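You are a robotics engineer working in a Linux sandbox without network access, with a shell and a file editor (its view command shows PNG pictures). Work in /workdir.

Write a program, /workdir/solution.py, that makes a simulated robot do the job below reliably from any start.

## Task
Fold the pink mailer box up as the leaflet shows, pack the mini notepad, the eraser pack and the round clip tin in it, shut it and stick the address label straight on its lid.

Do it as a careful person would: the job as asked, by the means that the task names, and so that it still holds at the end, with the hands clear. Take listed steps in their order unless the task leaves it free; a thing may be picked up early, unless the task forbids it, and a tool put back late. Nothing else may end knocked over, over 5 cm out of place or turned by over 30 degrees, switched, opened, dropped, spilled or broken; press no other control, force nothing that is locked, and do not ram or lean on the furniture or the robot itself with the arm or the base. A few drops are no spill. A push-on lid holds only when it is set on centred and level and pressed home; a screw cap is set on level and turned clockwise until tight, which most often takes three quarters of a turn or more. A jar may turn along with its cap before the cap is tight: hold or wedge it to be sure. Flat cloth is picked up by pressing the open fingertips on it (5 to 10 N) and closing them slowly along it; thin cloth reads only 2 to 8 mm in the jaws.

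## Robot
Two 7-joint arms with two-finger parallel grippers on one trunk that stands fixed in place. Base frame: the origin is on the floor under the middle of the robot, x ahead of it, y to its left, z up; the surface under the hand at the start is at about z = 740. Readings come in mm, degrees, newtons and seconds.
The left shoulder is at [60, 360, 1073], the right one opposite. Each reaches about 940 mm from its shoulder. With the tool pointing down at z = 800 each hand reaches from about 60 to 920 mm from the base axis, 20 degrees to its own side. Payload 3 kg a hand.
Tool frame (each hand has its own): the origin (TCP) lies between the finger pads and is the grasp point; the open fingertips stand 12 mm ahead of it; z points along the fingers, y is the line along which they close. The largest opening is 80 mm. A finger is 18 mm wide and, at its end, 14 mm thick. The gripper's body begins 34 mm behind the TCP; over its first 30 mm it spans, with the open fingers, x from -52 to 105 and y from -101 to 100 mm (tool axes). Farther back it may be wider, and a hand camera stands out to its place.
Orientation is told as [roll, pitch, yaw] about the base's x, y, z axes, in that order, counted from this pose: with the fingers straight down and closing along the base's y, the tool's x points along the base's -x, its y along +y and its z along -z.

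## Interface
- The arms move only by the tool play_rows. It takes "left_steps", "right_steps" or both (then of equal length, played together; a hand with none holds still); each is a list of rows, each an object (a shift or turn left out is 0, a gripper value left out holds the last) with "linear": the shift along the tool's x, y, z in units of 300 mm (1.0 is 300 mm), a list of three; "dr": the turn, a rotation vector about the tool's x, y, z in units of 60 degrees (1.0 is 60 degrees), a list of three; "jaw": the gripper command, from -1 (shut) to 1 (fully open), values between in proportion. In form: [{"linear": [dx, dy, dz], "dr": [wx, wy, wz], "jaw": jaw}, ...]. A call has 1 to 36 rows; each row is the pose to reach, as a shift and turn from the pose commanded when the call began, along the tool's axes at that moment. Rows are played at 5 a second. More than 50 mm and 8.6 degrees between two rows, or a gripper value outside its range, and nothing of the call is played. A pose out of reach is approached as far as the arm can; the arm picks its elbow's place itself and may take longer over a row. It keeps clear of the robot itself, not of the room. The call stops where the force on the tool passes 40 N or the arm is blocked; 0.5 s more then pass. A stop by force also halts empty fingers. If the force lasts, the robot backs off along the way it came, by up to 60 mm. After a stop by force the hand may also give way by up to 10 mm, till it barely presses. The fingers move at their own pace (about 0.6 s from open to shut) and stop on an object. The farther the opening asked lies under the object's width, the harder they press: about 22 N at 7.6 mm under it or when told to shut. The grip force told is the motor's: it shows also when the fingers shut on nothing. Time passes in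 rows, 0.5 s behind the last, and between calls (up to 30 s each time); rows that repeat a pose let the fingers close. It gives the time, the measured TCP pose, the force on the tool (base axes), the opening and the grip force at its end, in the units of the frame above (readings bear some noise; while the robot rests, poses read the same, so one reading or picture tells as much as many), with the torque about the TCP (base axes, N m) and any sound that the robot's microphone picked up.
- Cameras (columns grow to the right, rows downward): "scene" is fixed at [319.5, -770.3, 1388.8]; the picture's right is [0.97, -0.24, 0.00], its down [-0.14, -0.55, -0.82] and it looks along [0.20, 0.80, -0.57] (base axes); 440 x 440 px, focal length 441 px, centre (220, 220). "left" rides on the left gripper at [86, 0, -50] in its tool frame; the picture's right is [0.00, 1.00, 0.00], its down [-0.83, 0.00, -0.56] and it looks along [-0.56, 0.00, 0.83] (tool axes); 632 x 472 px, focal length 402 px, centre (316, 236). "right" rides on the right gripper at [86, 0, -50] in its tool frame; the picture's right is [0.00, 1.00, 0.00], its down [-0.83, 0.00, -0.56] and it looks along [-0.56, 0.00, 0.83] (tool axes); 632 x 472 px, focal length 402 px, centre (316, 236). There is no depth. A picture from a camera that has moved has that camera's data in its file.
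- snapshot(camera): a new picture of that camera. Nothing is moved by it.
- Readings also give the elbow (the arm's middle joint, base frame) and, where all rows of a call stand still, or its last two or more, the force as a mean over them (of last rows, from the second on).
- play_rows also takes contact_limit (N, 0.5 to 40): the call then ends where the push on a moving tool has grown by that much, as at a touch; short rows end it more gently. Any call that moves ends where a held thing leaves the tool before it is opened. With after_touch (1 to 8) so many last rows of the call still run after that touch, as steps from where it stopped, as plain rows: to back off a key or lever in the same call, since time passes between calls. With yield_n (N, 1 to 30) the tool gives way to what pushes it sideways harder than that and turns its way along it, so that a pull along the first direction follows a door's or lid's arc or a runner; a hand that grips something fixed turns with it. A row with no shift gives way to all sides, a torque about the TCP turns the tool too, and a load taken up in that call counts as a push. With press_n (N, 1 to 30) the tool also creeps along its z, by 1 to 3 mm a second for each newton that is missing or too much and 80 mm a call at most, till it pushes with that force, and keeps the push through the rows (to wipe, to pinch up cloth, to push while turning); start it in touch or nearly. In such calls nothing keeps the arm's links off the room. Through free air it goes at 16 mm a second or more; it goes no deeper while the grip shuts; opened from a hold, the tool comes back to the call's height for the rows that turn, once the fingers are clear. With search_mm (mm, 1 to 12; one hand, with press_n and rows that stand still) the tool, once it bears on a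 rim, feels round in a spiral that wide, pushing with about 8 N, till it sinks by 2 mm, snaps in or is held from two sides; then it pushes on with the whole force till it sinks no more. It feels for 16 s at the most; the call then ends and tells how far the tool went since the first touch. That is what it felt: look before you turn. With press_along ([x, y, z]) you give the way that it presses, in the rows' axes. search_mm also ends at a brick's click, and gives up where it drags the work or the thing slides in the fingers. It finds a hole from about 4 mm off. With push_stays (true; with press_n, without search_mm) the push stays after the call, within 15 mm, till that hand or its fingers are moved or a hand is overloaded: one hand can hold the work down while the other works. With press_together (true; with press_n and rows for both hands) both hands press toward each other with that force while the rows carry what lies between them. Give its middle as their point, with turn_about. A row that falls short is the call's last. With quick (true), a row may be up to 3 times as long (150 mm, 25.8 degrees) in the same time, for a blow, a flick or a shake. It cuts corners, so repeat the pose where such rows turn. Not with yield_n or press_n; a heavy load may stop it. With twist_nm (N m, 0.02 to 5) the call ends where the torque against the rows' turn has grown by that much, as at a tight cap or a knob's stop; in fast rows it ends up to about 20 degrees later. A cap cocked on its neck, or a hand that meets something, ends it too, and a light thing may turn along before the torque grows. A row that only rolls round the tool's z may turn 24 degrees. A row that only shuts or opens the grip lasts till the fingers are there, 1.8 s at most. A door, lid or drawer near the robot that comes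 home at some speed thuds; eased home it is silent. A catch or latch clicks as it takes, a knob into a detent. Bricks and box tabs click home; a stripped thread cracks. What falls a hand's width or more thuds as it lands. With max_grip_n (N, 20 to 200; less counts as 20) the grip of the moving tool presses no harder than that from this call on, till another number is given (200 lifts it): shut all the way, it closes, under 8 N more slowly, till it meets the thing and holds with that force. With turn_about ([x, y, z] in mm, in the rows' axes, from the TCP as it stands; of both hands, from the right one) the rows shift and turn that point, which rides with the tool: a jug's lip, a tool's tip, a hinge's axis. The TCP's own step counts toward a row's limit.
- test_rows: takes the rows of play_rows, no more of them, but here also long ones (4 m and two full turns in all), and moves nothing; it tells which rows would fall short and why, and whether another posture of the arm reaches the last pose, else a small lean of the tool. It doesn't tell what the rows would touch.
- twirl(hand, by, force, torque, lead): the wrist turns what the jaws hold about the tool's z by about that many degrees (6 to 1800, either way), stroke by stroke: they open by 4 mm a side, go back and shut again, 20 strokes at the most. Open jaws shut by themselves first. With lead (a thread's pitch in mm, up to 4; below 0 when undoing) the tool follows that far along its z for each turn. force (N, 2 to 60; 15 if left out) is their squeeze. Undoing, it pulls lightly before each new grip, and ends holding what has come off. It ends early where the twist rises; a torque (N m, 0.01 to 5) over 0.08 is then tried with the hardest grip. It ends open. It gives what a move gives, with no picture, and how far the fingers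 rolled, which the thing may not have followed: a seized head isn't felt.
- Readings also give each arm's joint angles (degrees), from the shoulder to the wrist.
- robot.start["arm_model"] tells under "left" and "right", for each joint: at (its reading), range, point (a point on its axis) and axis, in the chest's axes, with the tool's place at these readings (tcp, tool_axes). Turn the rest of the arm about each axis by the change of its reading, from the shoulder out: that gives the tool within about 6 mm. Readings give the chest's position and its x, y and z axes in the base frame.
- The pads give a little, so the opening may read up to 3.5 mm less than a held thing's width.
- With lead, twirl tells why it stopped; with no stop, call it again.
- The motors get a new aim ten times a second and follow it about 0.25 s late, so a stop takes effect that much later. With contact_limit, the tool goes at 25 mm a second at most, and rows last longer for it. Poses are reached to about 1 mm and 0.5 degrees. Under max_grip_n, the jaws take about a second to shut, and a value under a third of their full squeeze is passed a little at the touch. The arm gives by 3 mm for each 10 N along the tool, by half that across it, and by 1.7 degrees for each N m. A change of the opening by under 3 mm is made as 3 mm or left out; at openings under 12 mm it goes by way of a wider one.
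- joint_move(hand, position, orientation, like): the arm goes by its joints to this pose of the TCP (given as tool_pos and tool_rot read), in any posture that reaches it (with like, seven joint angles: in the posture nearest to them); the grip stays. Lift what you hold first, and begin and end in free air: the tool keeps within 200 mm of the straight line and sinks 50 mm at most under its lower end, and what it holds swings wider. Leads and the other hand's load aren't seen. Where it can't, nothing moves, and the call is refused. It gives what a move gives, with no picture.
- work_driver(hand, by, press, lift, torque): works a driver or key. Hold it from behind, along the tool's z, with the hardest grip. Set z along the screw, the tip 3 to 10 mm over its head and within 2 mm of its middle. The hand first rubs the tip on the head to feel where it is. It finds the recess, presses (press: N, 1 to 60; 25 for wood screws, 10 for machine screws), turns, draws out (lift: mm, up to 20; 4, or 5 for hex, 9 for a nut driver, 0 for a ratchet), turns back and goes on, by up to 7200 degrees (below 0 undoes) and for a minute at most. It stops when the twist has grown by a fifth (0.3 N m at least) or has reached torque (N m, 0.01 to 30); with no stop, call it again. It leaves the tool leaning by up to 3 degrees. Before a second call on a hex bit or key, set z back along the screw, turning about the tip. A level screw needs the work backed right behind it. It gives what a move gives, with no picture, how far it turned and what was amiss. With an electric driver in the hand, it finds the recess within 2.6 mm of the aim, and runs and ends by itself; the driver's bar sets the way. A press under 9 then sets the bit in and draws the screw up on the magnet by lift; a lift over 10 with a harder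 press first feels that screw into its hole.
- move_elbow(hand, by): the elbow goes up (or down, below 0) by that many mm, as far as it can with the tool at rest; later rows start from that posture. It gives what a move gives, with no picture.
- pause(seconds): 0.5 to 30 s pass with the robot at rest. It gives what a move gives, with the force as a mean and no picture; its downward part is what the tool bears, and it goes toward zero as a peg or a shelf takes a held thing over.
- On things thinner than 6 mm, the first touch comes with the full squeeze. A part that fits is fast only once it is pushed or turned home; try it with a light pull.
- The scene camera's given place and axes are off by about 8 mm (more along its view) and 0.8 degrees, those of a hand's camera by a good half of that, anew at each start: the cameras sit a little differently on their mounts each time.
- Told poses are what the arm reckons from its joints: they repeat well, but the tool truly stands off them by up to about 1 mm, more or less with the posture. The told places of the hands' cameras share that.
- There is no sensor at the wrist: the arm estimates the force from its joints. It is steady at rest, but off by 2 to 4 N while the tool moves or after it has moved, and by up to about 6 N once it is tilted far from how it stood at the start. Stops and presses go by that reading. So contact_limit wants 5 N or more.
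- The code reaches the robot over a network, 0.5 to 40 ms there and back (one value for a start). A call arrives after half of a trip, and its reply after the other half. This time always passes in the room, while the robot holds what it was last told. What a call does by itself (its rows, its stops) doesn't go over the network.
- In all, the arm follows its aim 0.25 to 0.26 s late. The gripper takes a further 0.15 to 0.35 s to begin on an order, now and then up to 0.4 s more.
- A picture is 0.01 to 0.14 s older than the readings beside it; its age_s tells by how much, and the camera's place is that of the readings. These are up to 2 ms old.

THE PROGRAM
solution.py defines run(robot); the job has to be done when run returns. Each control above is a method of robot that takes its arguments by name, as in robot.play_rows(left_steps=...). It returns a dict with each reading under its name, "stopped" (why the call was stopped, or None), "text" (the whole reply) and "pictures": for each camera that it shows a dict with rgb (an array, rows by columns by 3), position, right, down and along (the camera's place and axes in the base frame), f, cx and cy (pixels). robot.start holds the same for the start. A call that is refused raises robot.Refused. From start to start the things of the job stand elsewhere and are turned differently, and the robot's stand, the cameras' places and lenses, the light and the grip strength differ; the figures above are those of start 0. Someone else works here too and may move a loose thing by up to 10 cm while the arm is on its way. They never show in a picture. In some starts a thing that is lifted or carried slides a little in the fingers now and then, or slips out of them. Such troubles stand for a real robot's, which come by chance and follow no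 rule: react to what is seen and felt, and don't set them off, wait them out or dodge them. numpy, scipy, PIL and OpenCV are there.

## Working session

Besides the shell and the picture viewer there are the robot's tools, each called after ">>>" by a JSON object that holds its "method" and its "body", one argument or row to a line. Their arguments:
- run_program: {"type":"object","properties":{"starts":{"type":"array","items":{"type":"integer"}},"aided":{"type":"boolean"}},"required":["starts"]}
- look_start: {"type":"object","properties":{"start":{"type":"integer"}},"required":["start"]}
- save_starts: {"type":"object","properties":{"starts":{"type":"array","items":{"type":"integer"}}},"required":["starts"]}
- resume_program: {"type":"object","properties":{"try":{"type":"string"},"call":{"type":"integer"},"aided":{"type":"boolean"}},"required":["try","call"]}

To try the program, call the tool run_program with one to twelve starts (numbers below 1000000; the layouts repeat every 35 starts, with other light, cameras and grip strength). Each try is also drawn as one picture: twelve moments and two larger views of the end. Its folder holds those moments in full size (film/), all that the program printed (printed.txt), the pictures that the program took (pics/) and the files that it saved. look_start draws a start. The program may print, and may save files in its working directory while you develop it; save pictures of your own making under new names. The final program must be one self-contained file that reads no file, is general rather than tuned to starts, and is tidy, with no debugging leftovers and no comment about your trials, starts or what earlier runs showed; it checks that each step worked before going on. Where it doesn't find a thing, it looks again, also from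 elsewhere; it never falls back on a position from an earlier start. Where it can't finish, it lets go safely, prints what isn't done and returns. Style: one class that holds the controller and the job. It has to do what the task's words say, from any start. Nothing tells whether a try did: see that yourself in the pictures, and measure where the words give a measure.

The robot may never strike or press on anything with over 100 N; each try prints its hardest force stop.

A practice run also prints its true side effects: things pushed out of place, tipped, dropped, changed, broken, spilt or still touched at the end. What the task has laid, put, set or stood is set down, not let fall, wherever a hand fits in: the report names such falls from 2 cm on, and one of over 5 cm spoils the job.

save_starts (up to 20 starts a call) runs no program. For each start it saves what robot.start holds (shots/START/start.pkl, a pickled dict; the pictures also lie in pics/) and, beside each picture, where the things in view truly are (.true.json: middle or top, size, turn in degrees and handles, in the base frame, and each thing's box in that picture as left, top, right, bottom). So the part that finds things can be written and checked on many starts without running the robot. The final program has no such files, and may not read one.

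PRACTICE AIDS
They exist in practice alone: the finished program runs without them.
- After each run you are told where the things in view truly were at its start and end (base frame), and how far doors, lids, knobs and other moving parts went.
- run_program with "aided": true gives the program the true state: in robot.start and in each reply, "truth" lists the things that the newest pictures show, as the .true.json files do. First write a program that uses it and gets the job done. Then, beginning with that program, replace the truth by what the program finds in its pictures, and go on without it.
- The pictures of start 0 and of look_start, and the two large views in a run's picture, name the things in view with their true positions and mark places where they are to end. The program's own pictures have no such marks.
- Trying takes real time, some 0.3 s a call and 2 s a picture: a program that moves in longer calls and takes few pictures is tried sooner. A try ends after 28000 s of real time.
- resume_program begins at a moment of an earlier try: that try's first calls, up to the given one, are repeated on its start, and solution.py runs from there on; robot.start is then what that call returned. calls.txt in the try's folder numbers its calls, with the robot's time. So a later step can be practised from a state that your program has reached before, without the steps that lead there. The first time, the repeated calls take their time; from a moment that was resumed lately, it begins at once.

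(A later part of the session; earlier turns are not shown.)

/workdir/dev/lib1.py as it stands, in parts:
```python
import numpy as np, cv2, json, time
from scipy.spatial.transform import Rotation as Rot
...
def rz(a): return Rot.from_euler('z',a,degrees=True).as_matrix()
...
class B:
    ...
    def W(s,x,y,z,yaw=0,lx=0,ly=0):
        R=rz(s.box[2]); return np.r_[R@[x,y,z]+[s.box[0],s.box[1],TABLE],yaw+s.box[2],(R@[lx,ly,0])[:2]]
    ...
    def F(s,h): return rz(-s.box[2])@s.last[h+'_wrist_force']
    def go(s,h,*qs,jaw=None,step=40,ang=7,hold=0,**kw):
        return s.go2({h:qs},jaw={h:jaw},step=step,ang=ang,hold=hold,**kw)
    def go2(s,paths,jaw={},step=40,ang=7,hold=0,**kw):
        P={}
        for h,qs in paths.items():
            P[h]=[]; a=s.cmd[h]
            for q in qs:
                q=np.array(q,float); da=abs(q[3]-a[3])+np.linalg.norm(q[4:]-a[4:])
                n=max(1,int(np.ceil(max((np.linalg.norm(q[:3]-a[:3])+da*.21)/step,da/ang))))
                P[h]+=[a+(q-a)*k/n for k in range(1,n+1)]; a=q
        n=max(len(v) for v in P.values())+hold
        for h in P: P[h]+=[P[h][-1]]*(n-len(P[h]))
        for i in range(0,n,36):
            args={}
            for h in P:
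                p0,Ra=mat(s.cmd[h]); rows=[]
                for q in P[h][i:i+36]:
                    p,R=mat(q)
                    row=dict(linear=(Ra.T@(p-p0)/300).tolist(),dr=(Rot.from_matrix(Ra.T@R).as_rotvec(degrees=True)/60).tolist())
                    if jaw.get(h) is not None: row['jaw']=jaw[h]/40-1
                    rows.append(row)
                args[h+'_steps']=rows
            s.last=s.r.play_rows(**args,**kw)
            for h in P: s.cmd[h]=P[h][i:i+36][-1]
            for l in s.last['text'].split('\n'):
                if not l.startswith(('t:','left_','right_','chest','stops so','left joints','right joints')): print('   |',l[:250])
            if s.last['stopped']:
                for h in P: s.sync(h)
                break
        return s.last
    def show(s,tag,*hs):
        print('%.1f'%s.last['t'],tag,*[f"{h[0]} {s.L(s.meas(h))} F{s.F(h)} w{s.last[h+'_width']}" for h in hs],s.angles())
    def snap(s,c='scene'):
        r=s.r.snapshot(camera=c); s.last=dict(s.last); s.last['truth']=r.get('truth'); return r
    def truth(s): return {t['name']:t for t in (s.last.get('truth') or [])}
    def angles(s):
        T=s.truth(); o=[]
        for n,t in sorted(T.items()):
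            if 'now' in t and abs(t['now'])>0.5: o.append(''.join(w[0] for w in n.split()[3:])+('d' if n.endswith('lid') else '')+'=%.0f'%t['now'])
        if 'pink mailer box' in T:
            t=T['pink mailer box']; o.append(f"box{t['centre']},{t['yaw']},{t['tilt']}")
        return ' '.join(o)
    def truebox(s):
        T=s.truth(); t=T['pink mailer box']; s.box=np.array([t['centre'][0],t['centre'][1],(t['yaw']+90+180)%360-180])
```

>>> {"method": "run_program", "body": {
  "starts": [26],
  "aided": true
}}

```text
start 26: the program ran to its end; ended at 45 s after 29 calls; force stops 0; side effects: order box is still touched; picture: runs/005_start26/film.png
truly, at the start (base frame, mm): pink mailer box middle [542.0, -19.0, 741.0], turned -93.0 degrees; mini notepad middle [457.0, 250.0, 748.0], turned -68.0 degrees; pink mailer box inside top [546.0, -19.0, 743.0], turned -93.0 degrees; eraser pack middle [552.0, 320.0, 748.0], turned 55.0 degrees; round clip tin middle [728.0, 329.0, 748.0], turned 83.0 degrees; address label middle [541.0, -384.0, 815.0], turned -104.0 degrees; pink mailer box left inner wall middle [554.0, 183.0, 741.0], turned to 0.0 degrees (shut 90.0, open 0.0); pink mailer box left wall top middle [552.0, 146.0, 741.0], turned to 0.0 degrees (shut 90.0, open 0.0); pink mailer box left outer wall middle [550.0, 109.0, 741.0], turned to -0.0 degrees (shut 90.0, open 0.0); pink mailer box left front ear middle [460.0, 101.0, 741.0], turned to -0.0 degrees (shut 90.0, open 0.0); pink mailer box left back ear middle [638.0, 90.0, 741.0], turned to 0.0 degrees (shut 90.0, open 0.0); pink mailer box right back ear middle [625.0, -139.0, 741.0], turned to 0.0 degrees (shut 90.0, open 0.0); pink mailer box right lid wing middle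 [716.0, -137.0, 741.0], turned to 0.0 degrees (shut 90.0, open 0.0); pink mailer box right outer wall middle [535.0, -147.0, 741.0], turned to -0.0 degrees (shut 90.0, open 0.0); pink mailer box right wall top middle [532.0, -185.0, 741.0], turned to 0.0 degrees (shut 90.0, open 0.0); pink mailer box right inner wall middle [530.0, -222.0, 741.0], turned to 0.0 degrees (shut 90.0, open 0.0)
truly, at the end (base frame, mm): pink mailer box middle [543.0, -19.0, 741.0], turned -93.0 degrees; mini notepad middle [457.0, 250.0, 748.0], turned -68.0 degrees; pink mailer box inside top [547.0, -19.0, 743.0], turned -93.0 degrees; eraser pack middle [552.0, 320.0, 748.0], turned 55.0 degrees; round clip tin middle [728.0, 329.0, 748.0], turned 83.0 degrees; address label middle [541.0, -384.0, 815.0], turned -104.0 degrees; pink mailer box back wall middle [634.0, -24.0, 741.0], turned to 0.0 degrees (shut 90.0, open 0.0); pink mailer box right outer wall middle [536.0, -147.0, 741.0], turned to 0.0 degrees (shut 90.0, open 0.0); pink mailer box front wall middle [453.0, -13.0, 742.0], turned to 1.1 degrees (shut 90.0, open 0.0); pink mailer box left front ear middle [461.0, 101.0, 742.0], turned to -0.0 degrees (shut 90.0, open 0.0); pink mailer box right back ear middle [626.0, -139.0, 742.0], turned to 0.0 degrees (shut 90.0, open 0.0); pink mailer box right wall top middle [534.0, -184.0, 742.0], turned to -0.0 degrees (shut 90.0, open 0.0); pink mailer box right front ear middle [447.0, -128.0, 742.0], turned to 0.0 degrees (shut 90.0, open 0.0); pink mailer box right inner wall middle [531.0, -222.0, 742.0], turned to -0.0 degrees (shut 90.0, open 0.0); pink mailer box left outer wall middle [551.0, 109.0, 741.0], turned to 0.0 degrees (shut 90.0, open 0.0); pink mailer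 box lid middle [724.0, -29.0, 742.0], turned to -0.0 degrees (shut 90.0, open 0.0)
truly, parts that move: pink mailer box left inner wall turns from 90 (shut) to 0 (open) degrees: 0 at the start, 0 to 0 on the way, 0 at the end; pink mailer box left wall top turns from 90 (shut) to 0 (open) degrees: 0 at the start, 0 to 0 on the way, -0 at the end; pink mailer box left outer wall turns from 90 (shut) to 0 (open) degrees: -0 at the start, -0 to -0 on the way, 0 at the end; pink mailer box left front ear turns from 90 (shut) to 0 (open) degrees: -0 at the start, -0 to -0 on the way, -0 at the end; pink mailer box left back ear turns from 90 (shut) to 0 (open) degrees: 0 at the start, 0 to 0 on the way, 0 at the end; pink mailer box right back ear turns from 90 (shut) to 0 (open) degrees: 0 at the start, 0 to 0 on the way, 0 at the end; pink mailer box right lid wing turns from 90 (shut) to 0 (open) degrees: 0 at the start, 0 to 0 on the way, 0 at the end; pink mailer box right outer wall turns from 90 (shut) to 0 (open) degrees: -0 at the start, -0 to -0 on the way, 0 at the end
   1.2   -0.2    0.2   -0. ] F[-0.9  0.6  0. ] w0.0 r [ 10.7 -39.5   6.3 170.1  19.9  -0.3] F[-6.7 -2.  18.3] w0.0 box[543.0, -19.0, 741.0],-93.0,0
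19.9 in l [-136.    49.6    1.4   -0.2    0.2   -0. ] F[-1.5  0.3 -0.4] w0.0 r [ 10.7 -39.5   6.2 170.1  19.9  -0.3] F[-6.6 -1.8 18.1] w0.0 box[543.0, -19.0, 741.0],-93.0,0
20.8 in l [-134.9   49.1    1.4   -0.2    0.2   -0. ] F[-0.6 -0.   0.7] w0.0 r [ 10.7 -39.5   6.2 170.1  19.9  -0.3] F[-6.4 -1.9 18.2] w0.0 box[543.0, -19.0, 741.0],-93.0,0
21.7 in l [-134.    50.2    1.4   -0.2    0.2   -0. ] F[-1.1 -0.1 -0.5] w0.0 r [ 10.7 -39.5   6.3 170.1  19.9  -0.3] F[-6.5 -1.8 18.2] w0.0 box[543.0, -19.0, 741.0],-93.0,0
22.6 in l [-132.9   50.     1.    -0.2    0.2   -0. ] F[-1.4  0.  -0.2] w0.0 r [ 10.7 -39.5   6.3 170.1  19.9  -0.3] F[-6.3 -1.9 18.1] w0.0 box[543.0, -19.0, 741.0],-93.0,0
23.8 arc3 l [-131.9   49.6    5.    -0.2    0.2   -0. ] F[-0.5  1.2 -1.1] w0.0 fw=1 box[543.0, -19.0, 741.0],-93.0,0
24.9 arc6 l [-131.7   49.7    8.    -0.2    0.2   -0. ] F[ 0.5  0.9 -1.4] w0.0 fw=1 box[543.0, -19.0, 741.0],-93.0,0
26.0 arc10 l [-131.2   49.7   12.5   -0.2    0.2   -0. ] F[0.8 0.8 0.2] w0.0 fw=1 box[543.0, -19.0, 741.0],-93.0,0
27.1 arc15 l [-129.8   49.4   18.3   -0.2    0.2   -0. ] F[ 0.1  1.1 -0.1] w0.0 fw=1 box[543.0, -19.0, 741.0],-93.0,0
28.2 arc20 l [-128.1   49.5   24.1   -0.2    0.2   -0. ] F[-0.5  2.1 -0.7] w0.0 fw=1 box[543.0, -19.0, 741.0],-93.0,0
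29.8 arc30 l [-123.3   49.9   34.9   -0.2    0.2   -0. ] F[ 0.2  1.1 -0.7] w0.0 fw=1 box[543.0, -19.0, 741.0],-93.0,0
31.7 arc45 l [-112.7   49.8   48.1   -0.2    0.2   -0. ] F[ 0.6  0.8 -0.6] w0.0 fw=1 box[543.0, -19.0, 741.0],-93.0,0
33.0 push l [-99.5  50.5  44.5  -0.2   0.2  -0. ] F[-1.1  0.4  0.4] w0.0 fw=1 box[543.0, -19.0, 741.0],-93.0,0
34.9 back l [-134.5   50.1   44.9   -0.2    0.2   -0. ] F[1.4 1.3 0.7] w0.0 fw=1 box[543.0, -19.0, 741.0],-93.0,0
37.6 push l [-84.3  50.1  44.9  -0.2   0.2  -0. ] F[-0.4  0.8  0.5] w0.0 fw=1 box[543.0, -19.0, 741.0],-93.0,0
39.7 back l [-134.1   50.3   44.7   -0.2    0.2   -0. ] F[1.2 1.5 0.3] w0.0 fw=1 box[543.0, -19.0, 741.0],-93.0,0
   | left hand out of reach, approached as far as the arm can: row 11 (row 11: the arm would meet the other arm; short by 3.0 mm and 0.0 degrees)
42.4 push l [-83.2  49.9  44.8  -0.2   0.2  -0. ] F[-1.2  1.3  0.6] w0.0 fw=1 box[543.0, -19.0, 741.0],-93.0,0
45.0 back l [-147.5   49.9   44.9   -0.2    0.2   -0. ] F[0.6 0.4 0.5] w0.0 fw=1 box[543.0, -19.0, 741.0],-93.0,0
75.48802185058594
```

```bash
cd /workdir; head -16 runs/005_start26/printed.txt | cut -c1-250
```

```text
[542. -19.  -3.]
6.0 a r [ 10.3 -39.8 120.  170.2  20.1   0.2] F[-0.9 -1.3  0.2] w0.0 box[542.0, -19.0, 741.0],-93.0,0
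7.2 a r [  9.6 -39.3  14.7 170.1  20.2   0.2] F[-2.  -0.1  1. ] w0.0 box[542.0, -19.0, 741.0],-93.0,0
   | stopped in row 5 (right hand): the force on the tool changed by as much as was asked; the commanded pose now lies on the row's line, as far along as the tool got
8.7 touch r [ 10.3 -40.    7.1 170.   20.   -0.1] F[-1.2 -0.1  1.7] w0.0 box[542.0, -19.0, 741.0],-93.0,0
10.6 press r [ 10.3 -39.8   6.3 170.   20.   -0.1] F[-7.9 -4.5 19.1] w0.0 box[542.0, -19.0, 741.0],-93.0,0
15.3 l l [-144.5   50.2    9.9    0.2   -0.3   -0.2] F[1.  1.4 1.5] w0.0 box[543.0, -19.0, 741.0],-93.0,0
   | stopped in row 7 (left hand): the force on the tool changed by as much as was asked; the commanded pose now lies on the row's line, as far along as the tool got
17.4 touch l [-145.6   50.1    0.5   -0.2    0.2   -0. ] F[0.9 1.4 0.1] w0.0 box[543.0, -19.0, 741.0],-93.0,0
18.1 up l [-145.    49.9    0.9   -0.2    0.2   -0. ] F[0.1 0.9 0. ] w0.0 box[543.0, -19.0, 741.0],-93.0,0
19.0 in l [-137.8   50.1    1.2   -0.2    0.2   -0. ] F[-0.9  0.6  0. ] w0.0 r [ 10.7 -39.5   6.3 170.1  19.9  -0.3] F[-6.7 -2.  18.3] w0.0 box[543.0, -19.0, 741.0],-93.0,0
19.9 in l [-136.    49.6    1.4   -0.2    0.2   -0. ] F[-1.5  0.3 -0.4] w0.0 r [ 10.7 -39.5   6.2 170.1  19.9  -0.3] F[-6.6 -1.8 18.1] w0.0 box[543.0, -19.0, 741.0],-93.0,0
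20.8 in l [-134.9   49.1    1.4   -0.2    0.2   -0. ] F[-0.6 -0.   0.7] w0.0 r [ 10.7 -39.5   6.2 170.1  19.9  -0.3] F[-6.4 -1.9 18.2] w0.0 box[543.0, -19.0, 741.0],-93.0,0
21.7 in l [-134.    50.2    1.4   -0.2    0.2   -0. ] F[-1.1 -0.1 -0.5] w0.0 r [ 10.7 -39.5   6.3 170.1  19.9  -0.3] F[-6.5 -1.8 18.2] w0.0 box[543.0, -19.0, 741.0],-93.0,0
22.6 in l [-132.9   50.     1.    -0.2    0.2   -0. ] F[-1.4  0.  -0.2] w0.0 r [ 10.7 -39.5   6.3 170.1  19.9  -0.3] F[-6.3 -1.9 18.1] w0.0 box[543.0, -19.0, 741.0],-93.0,0
23.8 arc3 l [-131.9   49.6    5.    -0.2    0.2   -0. ] F[-0.5  1.2 -1.1] w0.0 fw=1 box[543.0, -19.0, 741.0],-93.0,0
```

```bash
cd /workdir; cat dev/lib1.py > solution.py; cat >> solution.py <<'E'
def run(robot):
    b=B(robot); b.truebox(); W=b.W; print(b.box)
    b.go('right',W(30,-40,120,170,22,0),jaw=0)
    b.go('right',W(30,-40,15,170,22,0),W(30,-40,3,170,22,0),step=20,hold=2); b.show('a','right')
    b.go('left',W(-145,50,150),W(-145,50,10),jaw=0);
    b.go('left',W(-140,50,1.2),hold=1); b.show('up','left')
    x=-134
    while x<-125:
        b.go('left',W(x,50,1.2),hold=1); b.show('in','left')
        if b.F('left')[0]<-5: break
        x+=1
    b.snap()
    for a in (3,6,10,15,20,30,45):
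        r=68.8
        b.go('left',W(x+r-r*np.cos(np.radians(a)),50,1.2+r*np.sin(np.radians(a))),step=3,hold=1); b.show(f'arc{a}','left')
    b.snap()
    for x,l in ((-100,0),(-85,10),(-67,25),(-55,35),(-45,45),(-35,50)):
        b.go('left',W(-125,50,45,0,-l),W(x,50,45,0,-l),step=8,hold=2); b.show('push','left')
        b.go('left',W(-135,50,45,0,-l),step=15,hold=1); b.show('back','left')
    b.last=robot.pause(seconds=5); b.show('wait','left')
    b.snap()
    print(time.time()-b.t0)
E
```

```text
(no output)
```

>>> {"method": "run_program", "body": {
  "starts": [26],
  "aided": true
}}

```text
start 26: the program ran to its end; ended at 60 s after 32 calls; force stops 0; side effects: order box is still touched; picture: runs/006_start26/film.png
truly, at the start (base frame, mm): pink mailer box middle [542.0, -19.0, 741.0], turned -93.0 degrees; mini notepad middle [457.0, 250.0, 748.0], turned -68.0 degrees; pink mailer box inside top [546.0, -19.0, 743.0], turned -93.0 degrees; eraser pack middle [552.0, 320.0, 748.0], turned 55.0 degrees; round clip tin middle [728.0, 329.0, 748.0], turned 83.0 degrees; address label middle [541.0, -384.0, 815.0], turned -104.0 degrees; pink mailer box left inner wall middle [554.0, 183.0, 741.0], turned to 0.0 degrees (shut 90.0, open 0.0); pink mailer box left wall top middle [552.0, 146.0, 741.0], turned to 0.0 degrees (shut 90.0, open 0.0); pink mailer box left outer wall middle [550.0, 109.0, 741.0], turned to -0.0 degrees (shut 90.0, open 0.0); pink mailer box left front ear middle [460.0, 101.0, 741.0], turned to -0.0 degrees (shut 90.0, open 0.0); pink mailer box left back ear middle [638.0, 90.0, 741.0], turned to 0.0 degrees (shut 90.0, open 0.0); pink mailer box right back ear middle [625.0, -139.0, 741.0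], turned to 0.0 degrees (shut 90.0, open 0.0); pink mailer box right lid wing middle [716.0, -137.0, 741.0], turned to 0.0 degrees (shut 90.0, open 0.0); pink mailer box right outer wall middle [535.0, -147.0, 741.0], turned to -0.0 degrees (shut 90.0, open 0.0); pink mailer box right wall top middle [532.0, -185.0, 741.0], turned to 0.0 degrees (shut 90.0, open 0.0); pink mailer box right inner wall middle [530.0, -222.0, 741.0], turned to 0.0 degrees (shut 90.0, open 0.0)
truly, at the end (base frame, mm): pink mailer box middle [545.0, -19.0, 741.0], turned -94.0 degrees; mini notepad middle [457.0, 250.0, 748.0], turned -68.0 degrees; pink mailer box inside top [549.0, -19.0, 743.0], turned -94.0 degrees; eraser pack middle [552.0, 320.0, 748.0], turned 55.0 degrees; round clip tin middle [728.0, 329.0, 748.0], turned 83.0 degrees; address label middle [541.0, -384.0, 815.0], turned -104.0 degrees; pink mailer box back wall middle [636.0, -25.0, 741.0], turned to 0.0 degrees (shut 90.0, open 0.0); pink mailer box front wall middle [454.0, -12.0, 742.0], turned to 0.4 degrees (shut 90.0, open 0.0); pink mailer box right back ear middle [626.0, -140.0, 742.0], turned to 0.0 degrees (shut 90.0, open 0.0); pink mailer box right outer wall middle [535.0, -146.0, 742.0], turned to 0.0 degrees (shut 90.0, open 0.0); pink mailer box left front ear middle [463.0, 103.0, 742.0], turned to 0.0 degrees (shut 90.0, open 0.0); pink mailer box right wall top middle [533.0, -184.0, 742.0], turned to -0.0 degrees (shut 90.0, open 0.0); pink mailer box right front ear middle [447.0, -127.0, 742.0], turned to -0.0 degrees (shut 90.0, open 0.0); pink mailer box lid middle [725.0, -32.0, 742.0], turned to -0.0 degrees (shut 90.0, open 0.0); pink mailer box right lid wing middle [717.0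, -139.0, 742.0], turned to 0.0 degrees (shut 90.0, open 0.0); pink mailer box left back ear middle [642.0, 90.0, 742.0], turned to 0.0 degrees (shut 90.0, open 0.0)
truly, parts that move: pink mailer box left inner wall turns from 90 (shut) to 0 (open) degrees: 0 at the start, 0 to 0 on the way, 0 at the end; pink mailer box left wall top turns from 90 (shut) to 0 (open) degrees: 0 at the start, 0 to 0 on the way, -0 at the end; pink mailer box left outer wall turns from 90 (shut) to 0 (open) degrees: -0 at the start, -0 to -0 on the way, 0 at the end; pink mailer box left front ear turns from 90 (shut) to 0 (open) degrees: -0 at the start, -0 to -0 on the way, 0 at the end; pink mailer box left back ear turns from 90 (shut) to 0 (open) degrees: 0 at the start, 0 to 0 on the way, 0 at the end; pink mailer box right back ear turns from 90 (shut) to 0 (open) degrees: 0 at the start, 0 to 0 on the way, 0 at the end; pink mailer box right lid wing turns from 90 (shut) to 0 (open) degrees: 0 at the start, 0 to 0 on the way, 0 at the end; pink mailer box right outer wall turns from 90 (shut) to 0 (open) degrees: -0 at the start, -0 to -0 on the way, 0 at the end
F[-3.1  1.7 -0.3] w0.0 box[543.0, -19.0, 741.0],-93.0,0
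15.7 in l [-132.2   50.3    1.3    0.     0.     0. ] F[-4.1  1.8  0.3] w0.0 box[543.0, -19.0, 741.0],-93.0,0
16.6 in l [-131.6   50.6    1.4   -0.1    0.     0. ] F[-5.   1.8  1. ] w0.0 box[544.0, -19.0, 741.0],-94.0,0
17.7 arc3 l [-130.8   50.3    3.6   -0.1   -0.    -0.1] F[-3.6  2.6 -1.8] w0.0 fw=2 box[544.0, -19.0, 741.0],-94.0,0
18.8 arc6 l [-130.6   50.7    6.7   -0.1   -0.    -0.1] F[-4.2  0.9 -1.4] w0.0 fw=4 box[545.0, -19.0, 742.0],-94.0,0
19.9 arc10 l [-129.5   50.1   12.7    0.     0.     0. ] F[-2.8 -0.  -1.9] w0.0 bw=1 fw=5 box[545.0, -19.0, 743.0],-94.0,1
21.3 arc15 l [-126.7   49.4   18.9    0.    -0.2   -0. ] F[ 0.1  0.1 -0.2] w0.0 box[545.0, -19.0, 741.0],-94.0,0
22.6 arc20 l [-125.3   49.7   24.5   -0.    -0.2    0.1] F[-0.   0.8 -0.3] w0.0 box[545.0, -19.0, 741.0],-94.0,0
24.1 arc30 l [-120.5   49.7   35.2   -0.    -0.2    0.1] F[-0.2  1.7 -1.8] w0.0 box[545.0, -19.0, 741.0],-94.0,0
26.0 arc45 l [-109.9   49.5   49.6   -0.    -0.2    0.1] F[0.7 1.  0.1] w0.0 box[545.0, -19.0, 741.0],-94.0,0
28.1 push l [-99.5  50.1  45.2  -0.   -0.2   0.1] F[-1.1  1.1 -0.2] w0.0 box[545.0, -19.0, 741.0],-94.0,0
29.4 back l [-134.4   49.6   44.9   -0.    -0.2    0.1] F[ 1.   0.8 -0.2] w0.0 box[545.0, -19.0, 741.0],-94.0,0
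31.7 push l [-84.6  50.2  45.    0.1 -10.1  -0.1] F[-0.2  0.4 -0.2] w0.0 box[545.0, -19.0, 741.0],-94.0,0
33.2 back l [-134.8   49.8   45.4    0.1  -10.1   -0.1] F[0.4 0.6 1. ] w0.0 box[545.0, -19.0, 741.0],-94.0,0
36.4 push l [-66.9  49.5  44.8   0.  -24.9  -0. ] F[-1.2  1.4  0.2] w0.0 box[545.0, -19.0, 741.0],-94.0,0
38.1 back l [-135.    49.5   45.3    0.   -24.9   -0. ] F[1.3 1.2 0.3] w0.0 box[545.0, -19.0, 741.0],-94.0,0
41.2 push l [-54.9  49.9  44.7   0.2 -35.   -0. ] F[-0.1  1.7  1.1] w0.0 box[545.0, -19.0, 741.0],-94.0,0
43.1 back l [-134.2   50.    45.4    0.2  -35.    -0. ] F[1.2 1.3 0.7] w0.0 box[545.0, -19.0, 741.0],-94.0,0
46.6 push l [-44.6  49.6  44.9   0.3 -45.2  -0.2] F[-1.   1.7  0.8] w0.0 box[545.0, -19.0, 741.0],-94.0,0
48.5 back l [-134.4   50.    44.5    0.2  -45.2   -0.2] F[0.6 1.4 1.8] w0.0 box[545.0, -19.0, 741.0],-94.0,0
52.2 push l [-34.8  49.7  44.9  -0.1 -50.2  -0.1] F[0.4 2.3 1.7] w0.0 box[545.0, -19.0, 741.0],-94.0,0
54.3 back l [-134.7   49.7   45.1   -0.1  -50.2   -0. ] F[1.1 0.5 0.3] w0.0 box[545.0, -19.0, 741.0],-94.0,0
59.8 wait l [-134.6   49.8   45.    -0.   -50.2   -0.1] F[1.1 0.7 0.1] w0.0 box[545.0, -19.0, 741.0],-94.0,0
106.63335704803467
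```

```bash
cd /workdir; python3 -c "import mujoco" 2>&1 | tail -1; cat dev/lib1.py > solution.py; cat >> solution.py <<'E'
def run(robot):
    b=B(robot); b.truebox(); W=b.W; print(b.box)
    b.go2({'right':[W(-15,0,120,170,22,0),W(-15,0,15,170,22,0)],'left':[W(-145,150,200)]},jaw={'right':80,'left':0})
    b.go('right',W(-15,0,0,170,22,0),step=6,hold=2); b.show('a','right')
    b.go('left',W(-145,25,100),W(-145,25,10),W(-140,25,1.2),W(-134,25,1.2),hold=1); b.show('up','left')
    x=-132.5
    while x<-125:
        b.go('left',W(x,25,1.2),hold=1); b.show('in','left')
        if b.F('left')[0]<-7: break
        x+=1
    b.snap()
    for a in (5,10,20,30,45):
        r=68.8
        b.go('left',W(x+r-r*np.cos(np.radians(a))+a*.03,25,1.2+r*np.sin(np.radians(a))),step=4,hold=1); b.show(f'arc{a}','left')
    b.snap()
    if 'fw' not in b.angles(): return
    for x,l in ((-100,20),(-85,30),(-67,45),(-55,50),(-45,50),(-35,50)):
        b.go('left',W(-115,25,45,0,-l),W(x,25,45,0,-l),step=12,hold=2); b.show('push','left')
        b.go('left',W(-135,25,45,0,-l),step=25,hold=1); b.show('back','left')
    b.last=robot.pause(seconds=3); b.show('wait','left')
    b.snap()
    print(time.time()-b.t0)
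E
cat > dev/p.sh <<'E'
#!/bin/bash
# print log of newest run
d=$(ls -d /workdir/runs/*/ | sort | tail -1); echo $d; cut -c1-${2:-230} $d/printed.txt | head -${1:-200}
E
chmod +x dev/p.sh
```

```text
(no output)
```

>>> {"method": "run_program", "body": {
  "starts": [26],
  "aided": true
}}

```text
start 26: the program ran to its end; ended at 22 s after 18 calls; force stops 0; side effects: order box is still touched; picture: runs/007_start26/film.png
truly, at the start (base frame, mm): pink mailer box middle [542.0, -19.0, 741.0], turned -93.0 degrees; mini notepad middle [457.0, 250.0, 748.0], turned -68.0 degrees; pink mailer box inside top [546.0, -19.0, 743.0], turned -93.0 degrees; eraser pack middle [552.0, 320.0, 748.0], turned 55.0 degrees; round clip tin middle [728.0, 329.0, 748.0], turned 83.0 degrees; address label middle [541.0, -384.0, 815.0], turned -104.0 degrees; pink mailer box left inner wall middle [554.0, 183.0, 741.0], turned to 0.0 degrees (shut 90.0, open 0.0); pink mailer box left wall top middle [552.0, 146.0, 741.0], turned to 0.0 degrees (shut 90.0, open 0.0); pink mailer box left outer wall middle [550.0, 109.0, 741.0], turned to -0.0 degrees (shut 90.0, open 0.0); pink mailer box left front ear middle [460.0, 101.0, 741.0], turned to -0.0 degrees (shut 90.0, open 0.0); pink mailer box left back ear middle [638.0, 90.0, 741.0], turned to 0.0 degrees (shut 90.0, open 0.0); pink mailer box right back ear middle [625.0, -139.0, 741.0], turned to 0.0 degrees (shut 90.0, open 0.0); pink mailer box right lid wing middle [716.0, -137.0, 741.0], turned to 0.0 degrees (shut 90.0, open 0.0); pink mailer box right outer wall middle [535.0, -147.0, 741.0], turned to -0.0 degrees (shut 90.0, open 0.0); pink mailer box right wall top middle [532.0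, -185.0, 741.0], turned to 0.0 degrees (shut 90.0, open 0.0); pink mailer box right inner wall middle [530.0, -222.0, 741.0], turned to 0.0 degrees (shut 90.0, open 0.0)
truly, at the end (base frame, mm): pink mailer box middle [543.0, -19.0, 741.0], turned -93.0 degrees; mini notepad middle [457.0, 250.0, 748.0], turned -68.0 degrees; pink mailer box inside top [547.0, -19.0, 743.0], turned -93.0 degrees; eraser pack middle [552.0, 320.0, 748.0], turned 55.0 degrees; round clip tin middle [728.0, 329.0, 748.0], turned 83.0 degrees; address label middle [541.0, -384.0, 815.0], turned -104.0 degrees; pink mailer box front wall middle [452.0, -13.0, 742.0], turned to 0.0 degrees (shut 90.0, open 0.0); pink mailer box back wall middle [634.0, -24.0, 741.0], turned to 0.0 degrees (shut 90.0, open 0.0); pink mailer box left front ear middle [460.0, 102.0, 742.0], turned to 0.0 degrees (shut 90.0, open 0.0); pink mailer box left outer wall middle [551.0, 109.0, 741.0], turned to 0.0 degrees (shut 90.0, open 0.0); pink mailer box right outer wall middle [535.0, -146.0, 742.0], turned to 0.0 degrees (shut 90.0, open 0.0); pink mailer box right front ear middle [446.0, -128.0, 742.0], turned to -0.0 degrees (shut 90.0, open 0.0); pink mailer box left back ear middle [639.0, 91.0, 742.0], turned to 0.0 degrees (shut 90.0, open 0.0); pink mailer box right back ear middle [625.0, -139.0, 742.0], turned to 0.0 degrees (shut 90.0, open 0.0); pink mailer box left wall top middle [553.0, 147.0, 742.0], turned to -0.0 degrees (shut 90.0, open 0.0); pink mailer box right wall top middle [533.0, -184.0, 742.0], turned to -0.0 degrees (shut 90.0, open 0.0)
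truly, parts that move: pink mailer box left inner wall turns from 90 (shut) to 0 (open) degrees: 0 at the start, 0 to 0 on the way, 0 at the end; pink mailer box left wall top turns from 90 (shut) to 0 (open) degrees: 0 at the start, 0 to 0 on the way, -0 at the end; pink mailer box left outer wall turns from 90 (shut) to 0 (open) degrees: -0 at the start, -0 to -0 on the way, 0 at the end; pink mailer box left front ear turns from 90 (shut) to 0 (open) degrees: -0 at the start, -0 to -0 on the way, 0 at the end; pink mailer box left back ear turns from 90 (shut) to 0 (open) degrees: 0 at the start, 0 to 0 on the way, 0 at the end; pink mailer box right back ear turns from 90 (shut) to 0 (open) degrees: 0 at the start, 0 to 0 on the way, 0 at the end; pink mailer box right lid wing turns from 90 (shut) to 0 (open) degrees: 0 at the start, 0 to 0 on the way, 0 at the end; pink mailer box right outer wall turns from 90 (shut) to 0 (open) degrees: -0 at the start, -0 to -0 on the way, 0 at the end
[-14.    1.7   8.1 170.7  21.7  -1.3] F[-7.4 -4.1 19.9] w78.8 box[543.0, -19.0, 741.0],-93.0,0
   | left hand out of reach, approached as far as the arm can: row 10 (row 10: the arm would meet the other arm; short by 6.0 mm and 0.0 degrees)
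10.7 up l [-140.1   25.     0.8    0.    -0.1    0. ] F[0.2 0.8 1.6] w0.0 box[543.0, -19.0, 741.0],-93.0,0
12.0 in l [-138.8   25.3    1.1    0.1   -0.1   -0.1] F[-0.   0.5  0.1] w0.0 box[543.0, -19.0, 741.0],-93.0,0
12.9 in l [-138.8   25.3    1.2    0.    -0.1   -0.1] F[-0.   0.6  0.2] w0.0 box[543.0, -19.0, 741.0],-93.0,0
13.8 in l [-138.8   25.3    1.2    0.    -0.1   -0.1] F[0.3 0.8 0.4] w0.0 box[543.0, -19.0, 741.0],-93.0,0
14.8 in l [-138.8   25.2    1.2    0.    -0.1   -0.1] F[-0.1  0.6  0.4] w0.0 box[543.0, -19.0, 741.0],-93.0,0
15.7 in l [-138.8   25.3    1.2    0.    -0.1   -0.1] F[-0.   0.7  0.5] w0.0 box[543.0, -19.0, 741.0],-93.0,0
16.6 in l [-138.8   25.3    1.2    0.    -0.1   -0.1] F[0.1 0.6 0.3] w0.0 box[543.0, -19.0, 741.0],-93.0,0
17.5 in l [-138.8   25.3    1.2    0.    -0.1   -0.1] F[0.1 0.7 0.5] w0.0 box[543.0, -19.0, 741.0],-93.0,0
18.4 in l [-138.8   25.3    1.2    0.    -0.1   -0.1] F[-0.1  0.6  0.3] w0.0 box[543.0, -19.0, 741.0],-93.0,0
   | left hand out of reach, approached as far as the arm can: row 1 (row 1: the arm would meet the other arm; short by 3.0 mm and 0.0 degrees)
19.1 arc5 l [-138.8   25.3    1.2    0.    -0.1   -0.1] F[-0.   0.5  0.2] w0.0 box[543.0, -19.0, 741.0],-93.0,0
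   | left hand out of reach, approached as far as the arm can: row 1 (row 1: the arm would meet the other arm; short by 3.0 mm and 0.0 degrees)
19.8 arc10 l [-138.8   25.3    1.2    0.    -0.1   -0.1] F[0.1 0.8 0.3] w0.0 box[543.0, -19.0, 741.0],-93.0,0
   | left hand out of reach, approached as far as the arm can: row 1 (row 1: the arm would meet the other arm; short by 3.0 mm and 0.0 degrees)
20.5 arc20 l [-138.8   25.3    1.2    0.    -0.1   -0.1] F[-0.1  0.8  0.4] w0.0 box[543.0, -19.0, 741.0],-93.0,0
   | left hand out of reach, approached as far as the arm can: row 2 (row 2: the arm would meet the other arm; short by 6.0 mm and 0.0 degrees)
21.4 arc30 l [-138.8   25.3    1.2    0.    -0.1   -0.1] F[-0.   0.6  0.3] w0.0 box[543.0, -19.0, 741.0],-93.0,0
   | left hand out of reach, approached as far as the arm can: row 1 (row 1: the arm would meet the other arm; short by 4.0 mm and 0.0 degrees)
22.1 arc45 l [-138.8   25.3    1.2    0.    -0.1   -0.1] F[-0.   0.6  0.4] w0.0 box[543.0, -19.0, 741.0],-93.0,0
```

```bash
cd /workdir; dev/p.sh 14
```

```text
/workdir/runs/007_start26/
[542. -19.  -3.]
8.2 a r [-14.    1.7   8.1 170.7  21.7  -1.3] F[-7.4 -4.1 19.9] w78.8 box[543.0, -19.0, 741.0],-93.0,0
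   | left hand out of reach, approached as far as the arm can: row 10 (row 10: the arm would meet the other arm; short by 6.0 mm and 0.0 degrees)
10.7 up l [-140.1   25.     0.8    0.    -0.1    0. ] F[0.2 0.8 1.6] w0.0 box[543.0, -19.0, 741.0],-93.0,0
12.0 in l [-138.8   25.3    1.1    0.1   -0.1   -0.1] F[-0.   0.5  0.1] w0.0 box[543.0, -19.0, 741.0],-93.0,0
12.9 in l [-138.8   25.3    1.2    0.    -0.1   -0.1] F[-0.   0.6  0.2] w0.0 box[543.0, -19.0, 741.0],-93.0,0
13.8 in l [-138.8   25.3    1.2    0.    -0.1   -0.1] F[0.3 0.8 0.4] w0.0 box[543.0, -19.0, 741.0],-93.0,0
14.8 in l [-138.8   25.2    1.2    0.    -0.1   -0.1] F[-0.1  0.6  0.4] w0.0 box[543.0, -19.0, 741.0],-93.0,0
15.7 in l [-138.8   25.3    1.2    0.    -0.1   -0.1] F[-0.   0.7  0.5] w0.0 box[543.0, -19.0, 741.0],-93.0,0
16.6 in l [-138.8   25.3    1.2    0.    -0.1   -0.1] F[0.1 0.6 0.3] w0.0 box[543.0, -19.0, 741.0],-93.0,0
17.5 in l [-138.8   25.3    1.2    0.    -0.1   -0.1] F[0.1 0.7 0.5] w0.0 box[543.0, -19.0, 741.0],-93.0,0
18.4 in l [-138.8   25.3    1.2    0.    -0.1   -0.1] F[-0.1  0.6  0.3] w0.0 box[543.0, -19.0, 741.0],-93.0,0
   | left hand out of reach, approached as far as the arm can: row 1 (row 1: the arm would meet the other arm; short by 3.0 mm and 0.0 degrees)
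19.1 arc5 l [-138.8   25.3    1.2    0.    -0.1   -0.1] F[-0.   0.5  0.2] w0.0 box[543.0, -19.0, 741.0],-93.0,0
```

```bash
cd /workdir; python3 - <<'E'
s=open('dev/lib1.py').read()
s=s.replace("    def go2(s,paths,jaw={},step=40,ang=7,hold=0,**kw):","    def go2(s,paths,jaw={},step=40,ang=7,hold=0,**kw):\n        s.log=getattr(s,'log',[])")
s=s.replace("q=np.array(q,float); da=","q=np.array(q,float)\n                if len(q)==6: q=np.r_[q,np.nan if jaw.get(h) is None else jaw[h]]\n                a=np.r_[a[:6],q[6]]; da=")
s=s.replace("np.linalg.norm(q[4:]-a[4:])","np.linalg.norm(q[4:6]-a[4:6])")
s=s.replace("if jaw.get(h) is not None: row['jaw']=jaw[h]/40-1","if q[6]==q[6]: row['jaw']=q[6]/40-1")
s=s.replace("for h in P: s.cmd[h]=P[h][i:i+36][-1]","for h in P: s.cmd[h]=P[h][i:i+36][-1][:6]\n            s.log.append({k:v for k,v in s.last.items() if k!='pictures'}); pickle.dump(s.log,open('log.pkl','wb'))")
s=s.replace("import numpy as np, cv2, json, time","import numpy as np, cv2, json, time, pickle")
s=s.replace("""F{s.F(h)} w{s.last[h+'_width']}" ""","""F{s.F(h)} T{np.round(100*rz(-s.box[2])@s.last[h+'_wrist_torque']).astype(int)} w{s.last[h+'_width']} g{s.last[h+'_grasp_force']}" """)
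open('dev/lib1.py','w').write(s)
E
cat dev/lib1.py > solution.py; cat >> solution.py <<'E'
sin=lambda a:np.sin(np.radians(a)); cos=lambda a:np.cos(np.radians(a))
def run(robot):
    b=B(robot); b.truebox(); W=b.W; h='right'; y=-30
    x0=-125.3-2.5+40
    b.go(h,W(x0,y,100,90),W(x0,y,15,90,-.5),jaw=80)
    b.go(h,W(x0,y,-3,90,-.5),step=6,hold=2); b.show('press',h)
    b.go(h,W(x0,y,-3,90,-.5),jaw=74,hold=3); b.show('close',h); b.snap()
    xp=x0+37+14
    for ph,w in ((5,74),(10,74),(15,71),(20,71),(28,68),(36,64),(38,55),(36,45)):
        t=w/2+14
        b.go(h,W(xp-t*cos(ph),y,-2+t*sin(ph),90,ph),jaw=w,step=6,ang=3,hold=1); b.show(f'roll{ph}',h)
    b.snap()
    b.go(h,W(xp-54*cos(36)-3,y,12+54*sin(36),90,36),jaw=80,hold=2,step=8); b.show('rel',h)
    b.go(h,W(-100,y,90,90,0)); b.show('rel',h); b.snap()
    a=b.truth().get('pink mailer box front wall',{}).get('now',0)
    if a<35: return
    def pin(a,r=55): return W(-56.5-r*cos(a),y,1.2+r*sin(a),90,a-90)
    a=max(a,52)
    b.go(h,pin(a,90),pin(a),jaw=40,step=15); b.go(h,pin(a),jaw=0,hold=3); b.show('pinch',h)
    for top in (75,90,105,120,128):
        b.go(h,*[pin(k) for k in np.linspace(a,top,8)],hold=2); b.show(f'at{top}',h)
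        b.go(h,pin(top),jaw=70,hold=4); b.show('open',h)
        a=b.truth()['pink mailer box front wall']['now']
        b.go(h,pin(a)); b.go(h,pin(a),jaw=0,hold=3); b.show('pinch',h)
    b.go(h,pin(a),jaw=70,hold=4); b.last=robot.pause(seconds=5); b.show('wait',h)
    b.snap()
    print(time.time()-b.t0)
E
```

```text
(no output)
```

>>> {"method": "run_program", "body": {
  "starts": [26],
  "aided": true
}}

```text
start 26: the program ran to its end; ended at 19 s after 16 calls; force stops 1, the hardest at 40 N; side effects: none; picture: runs/008_start26/film.png
truly, at the start (base frame, mm): pink mailer box middle [542.0, -19.0, 741.0], turned -93.0 degrees; mini notepad middle [457.0, 250.0, 748.0], turned -68.0 degrees; pink mailer box inside top [546.0, -19.0, 743.0], turned -93.0 degrees; eraser pack middle [552.0, 320.0, 748.0], turned 55.0 degrees; round clip tin middle [728.0, 329.0, 748.0], turned 83.0 degrees; address label middle [541.0, -384.0, 815.0], turned -104.0 degrees; pink mailer box left inner wall middle [554.0, 183.0, 741.0], turned to 0.0 degrees (shut 90.0, open 0.0); pink mailer box left wall top middle [552.0, 146.0, 741.0], turned to 0.0 degrees (shut 90.0, open 0.0); pink mailer box left outer wall middle [550.0, 109.0, 741.0], turned to -0.0 degrees (shut 90.0, open 0.0); pink mailer box left front ear middle [460.0, 101.0, 741.0], turned to -0.0 degrees (shut 90.0, open 0.0); pink mailer box left back ear middle [638.0, 90.0, 741.0], turned to 0.0 degrees (shut 90.0, open 0.0); pink mailer box right back ear middle [625.0, -139.0, 741.0], turned to 0.0 degrees (shut 90.0, open 0.0); pink mailer box right lid wing middle [716.0, -137.0, 741.0], turned to 0.0 degrees (shut 90.0, open 0.0); pink mailer box right outer wall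 middle [535.0, -147.0, 741.0], turned to -0.0 degrees (shut 90.0, open 0.0); pink mailer box right wall top middle [532.0, -185.0, 741.0], turned to 0.0 degrees (shut 90.0, open 0.0); pink mailer box right inner wall middle [530.0, -222.0, 741.0], turned to 0.0 degrees (shut 90.0, open 0.0)
truly, at the end (base frame, mm): pink mailer box middle [551.0, -17.0, 742.0], turned -93.0 degrees; mini notepad middle [457.0, 250.0, 748.0], turned -68.0 degrees; pink mailer box inside top [555.0, -18.0, 743.0], turned -93.0 degrees; eraser pack middle [552.0, 320.0, 748.0], turned 55.0 degrees; round clip tin middle [728.0, 329.0, 748.0], turned 83.0 degrees; address label middle [541.0, -384.0, 815.0], turned -104.0 degrees; pink mailer box front wall middle [460.0, -13.0, 742.0], turned to 0.4 degrees (shut 90.0, open 0.0); pink mailer box right front ear middle [455.0, -128.0, 742.0], turned to 0.4 degrees (shut 90.0, open 0.0); pink mailer box right outer wall middle [544.0, -145.0, 742.0], turned to 0.2 degrees (shut 90.0, open 0.0); pink mailer box left front ear middle [468.0, 102.0, 742.0], turned to 0.4 degrees (shut 90.0, open 0.0); pink mailer box right wall top middle [542.0, -183.0, 742.0], turned to -0.0 degrees (shut 90.0, open 0.0); pink mailer box left outer wall middle [558.0, 110.0, 742.0], turned to 0.1 degrees (shut 90.0, open 0.0); pink mailer box right inner wall middle [540.0, -220.0, 742.0], turned to -0.0 degrees (shut 90.0, open 0.0); pink mailer box back wall middle [642.0, -22.0, 742.0], turned to -0.0 degrees (shut 90.0, open 0.0); pink mailer box right back ear middle [634.0, -137.0, 742.0], turned to 0.2 degrees (shut 90.0, open 0.0); pink mailer box left wall top middle [560.0, 148.0, 742.0], turned to -0.1 degrees (shut 90.0, open 0.0)
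truly, parts that move: pink mailer box left inner wall turns from 90 (shut) to 0 (open) degrees: 0 at the start, -0.1 to 0 on the way, -0.1 at the end; pink mailer box left wall top turns from 90 (shut) to 0 (open) degrees: 0 at the start, -0.1 to 0 on the way, -0.1 at the end; pink mailer box left outer wall turns from 90 (shut) to 0 (open) degrees: -0 at the start, -0 to 0.2 on the way, 0.1 at the end; pink mailer box left front ear turns from 90 (shut) to 0 (open) degrees: -0 at the start, -0 to 0.4 on the way, 0.4 at the end; pink mailer box left back ear turns from 90 (shut) to 0 (open) degrees: 0 at the start, 0 to 0.3 on the way, 0.3 at the end; pink mailer box right back ear turns from 90 (shut) to 0 (open) degrees: 0 at the start, 0 to 0.2 on the way, 0.2 at the end; pink mailer box right lid wing turns from 90 (shut) to 0 (open) degrees: 0 at the start, 0 to 0 on the way, 0 at the end; pink mailer box right outer wall turns from 90 (shut) to 0 (open) degrees: -0 at the start, -0 to 0.3 on the way, 0.2 at the end
5.3 press r [-87.4 -29.3   2.3  89.9  -1.4  -0.2] F[-4.7 -2.1 11.4] T[-11 -64 -11] w79.3 g0.1 box[542.0, -19.0, 741.0],-93.0,0
6.8 close r [-86.7 -29.    2.3  89.9  -1.3   0. ] F[-4.6 -2.2 13.2] T[-19 -74  -6] w76.2 g4.3 box[543.0, -19.0, 741.0],-93.0,0
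7.9 roll5 r [-86.4 -29.    6.2  89.9   3.9  -0.2] F[-2.4 -1.2  6.9] T[  6 -85  10] w75.9 g3.5 fw=6 box[543.0, -19.0, 741.0],-93.0,0
9.1 roll10 r [-85.3 -28.7  11.   90.    9.3  -0.1] F[-1.1 -1.1  6.6] T[ 13 -54   5] w74.1 g0.1 box[543.0, -19.0, 741.0],-93.0,0
10.2 roll15 r [-83.5 -28.8  14.7  90.1  13.9  -0.1] F[-0.7  0.7  6.2] T[ -5 -43   6] w70.5 g0.1 box[543.0, -19.0, 741.0],-93.0,0
11.3 roll20 r [-81.9 -29.1  18.9  90.2  19.2  -0. ] F[-1.4 -3.1  7.1] T[ -4 -43 -12] w70.2 g0.2 box[543.0, -19.0, 741.0],-93.0,0
12.6 roll28 r [-78.2 -29.   24.5  89.9  27.3  -0.2] F[-3.4 -2.2  7.4] T[ 20 -51  -5] w66.0 g0.1 box[542.0, -19.0, 741.0],-93.0,0
14.4 roll36 r [-74.  -29.   29.   90.2  35.4   0.2] F[-5.3 -0.6  9.4] T[  4 -61   7] w62.9 g0.1 box[542.0, -19.0, 741.0],-93.0,0
15.3 roll38 r [-69.8 -28.9  27.   89.9  37.8  -0.2] F[-7.1 -1.  11.3] T[ 26 -58  -6] w52.8 g0.0 box[541.0, -19.0, 741.0],-94.0,0
16.8 roll36 r [-65.3 -28.3  23.6  90.   35.6  -0.1] F[-4.6  0.9  8.7] T[ 13 -58   9] w43.4 g0.0 box[542.0, -18.0, 741.0],-93.0,0
   | stopped in row 2 (right hand): the force on the tool passed its limit at 40 N (the readings are from after the stop); the commanded pose is now the measured one
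17.6 rel r [-67.6 -26.9  32.5  90.2  34.9  -0.3] F[-6.4 -0.6  9.8] T[  2 -62  -3] w77.5 g0.0 box[552.0, -18.0, 741.0],-93.0,0
19.4 rel r [-99.8 -31.7  86.8  89.9   0.7   0.3] F[-0.8 -1.1 -1. ] T[  4 -21   8] w53.8 g0.1 box[551.0, -17.0, 742.0],-93.0,0
```

```bash
cd /workdir; dev/p.sh 14
```

```text
/workdir/runs/008_start26/
5.3 press r [-87.4 -29.3   2.3  89.9  -1.4  -0.2] F[-4.7 -2.1 11.4] T[-11 -64 -11] w79.3 g0.1 box[542.0, -19.0, 741.0],-93.0,0
6.8 close r [-86.7 -29.    2.3  89.9  -1.3   0. ] F[-4.6 -2.2 13.2] T[-19 -74  -6] w76.2 g4.3 box[543.0, -19.0, 741.0],-93.0,0
7.9 roll5 r [-86.4 -29.    6.2  89.9   3.9  -0.2] F[-2.4 -1.2  6.9] T[  6 -85  10] w75.9 g3.5 fw=6 box[543.0, -19.0, 741.0],-93.0,0
9.1 roll10 r [-85.3 -28.7  11.   90.    9.3  -0.1] F[-1.1 -1.1  6.6] T[ 13 -54   5] w74.1 g0.1 box[543.0, -19.0, 741.0],-93.0,0
10.2 roll15 r [-83.5 -28.8  14.7  90.1  13.9  -0.1] F[-0.7  0.7  6.2] T[ -5 -43   6] w70.5 g0.1 box[543.0, -19.0, 741.0],-93.0,0
11.3 roll20 r [-81.9 -29.1  18.9  90.2  19.2  -0. ] F[-1.4 -3.1  7.1] T[ -4 -43 -12] w70.2 g0.2 box[543.0, -19.0, 741.0],-93.0,0
12.6 roll28 r [-78.2 -29.   24.5  89.9  27.3  -0.2] F[-3.4 -2.2  7.4] T[ 20 -51  -5] w66.0 g0.1 box[542.0, -19.0, 741.0],-93.0,0
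14.4 roll36 r [-74.  -29.   29.   90.2  35.4   0.2] F[-5.3 -0.6  9.4] T[  4 -61   7] w62.9 g0.1 box[542.0, -19.0, 741.0],-93.0,0
15.3 roll38 r [-69.8 -28.9  27.   89.9  37.8  -0.2] F[-7.1 -1.  11.3] T[ 26 -58  -6] w52.8 g0.0 box[541.0, -19.0, 741.0],-94.0,0
16.8 roll36 r [-65.3 -28.3  23.6  90.   35.6  -0.1] F[-4.6  0.9  8.7] T[ 13 -58   9] w43.4 g0.0 box[542.0, -18.0, 741.0],-93.0,0
   | stopped in row 2 (right hand): the force on the tool passed its limit at 40 N (the readings are from after the stop); the commanded pose is now the measured one
17.6 rel r [-67.6 -26.9  32.5  90.2  34.9  -0.3] F[-6.4 -0.6  9.8] T[  2 -62  -3] w77.5 g0.0 box[552.0, -18.0, 741.0],-93.0,0
19.4 rel r [-99.8 -31.7  86.8  89.9   0.7   0.3] F[-0.8 -1.1 -1. ] T[  4 -21   8] w53.8 g0.1 box[551.0, -17.0, 742.0],-93.0,0
```

```bash
cd /workdir; cat >> dev/lib1.py <<'E'
sin=lambda a:np.sin(np.radians(a)); cos=lambda a:np.cos(np.radians(a))
E
cat dev/lib1.py > solution.py; cat >> solution.py <<'E'
def run(robot):
    b=B(robot); b.truebox(); W=b.W; h='right'
    b.go2({'left':[W(0,0,120,-90,0,20),W(0,0,15,-90,0,20)],'right':[W(0,-255,150,90),W(0,-255,15,90)]},jaw={'right':0,'left':80})
    b.go2({'left':[W(0,0,-2,-90,0,20)],'right':[W(0,-250,1.0,90)]},step=6,hold=2); b.show('a','left',h)
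    y=-245
    while y<-236:
        b.go(h,W(0,y,1.0,90),hold=1); b.show('in',h)
        if b.F(h)[1]<-6: break
        y+=1
    b.go(h,W(0,y+1,8,90),W(0,y+3.5,20,90),W(0,y+8,30,90),step=12,hold=0); b.snap(); b.show('up',h)
    for dy,z in ((15,35),(30,40),(45,45),(60,45)):
        b.go(h,W(0,y+dy,z,90),step=8,hold=1); b.show('up',h)
    b.snap()
    b.go(h,W(0,y+10,45,90),step=15,hold=1); b.show('back',h)
    b.go(h,W(0,y,120,90))
    # back chain
    b.go('left',W(0,0,20,-90,0,20),step=10)
    b.go2({'left':[W(10,0,20,-30,-10,17)],'right':[W(320,-20,120,30),W(320,0,15,0)]})
    b.go2({'left':[W(10,0,-2,-30,-10,17)],'right':[W(312,0,1.0,0)]},step=6,hold=2); b.snap(); b.show('a','left',h)
    x=308
    while x>298:
        b.go(h,W(x,0,1.0,0),hold=1); b.show('in',h)
        if b.F(h)[0]>6: break
        x-=1
    b.go(h,W(x-1,0,8),W(x-3.5,0,20),W(x-8,0,30),step=12,hold=0); b.snap(); b.show('up',h)
    for dy,z in ((15,35),(30,40)):
        b.go(h,W(x-dy,0,z),step=8,hold=1); b.show('up',h)
    b.snap()
    print(time.time()-b.t0)
E
```

```text
(no output)
```

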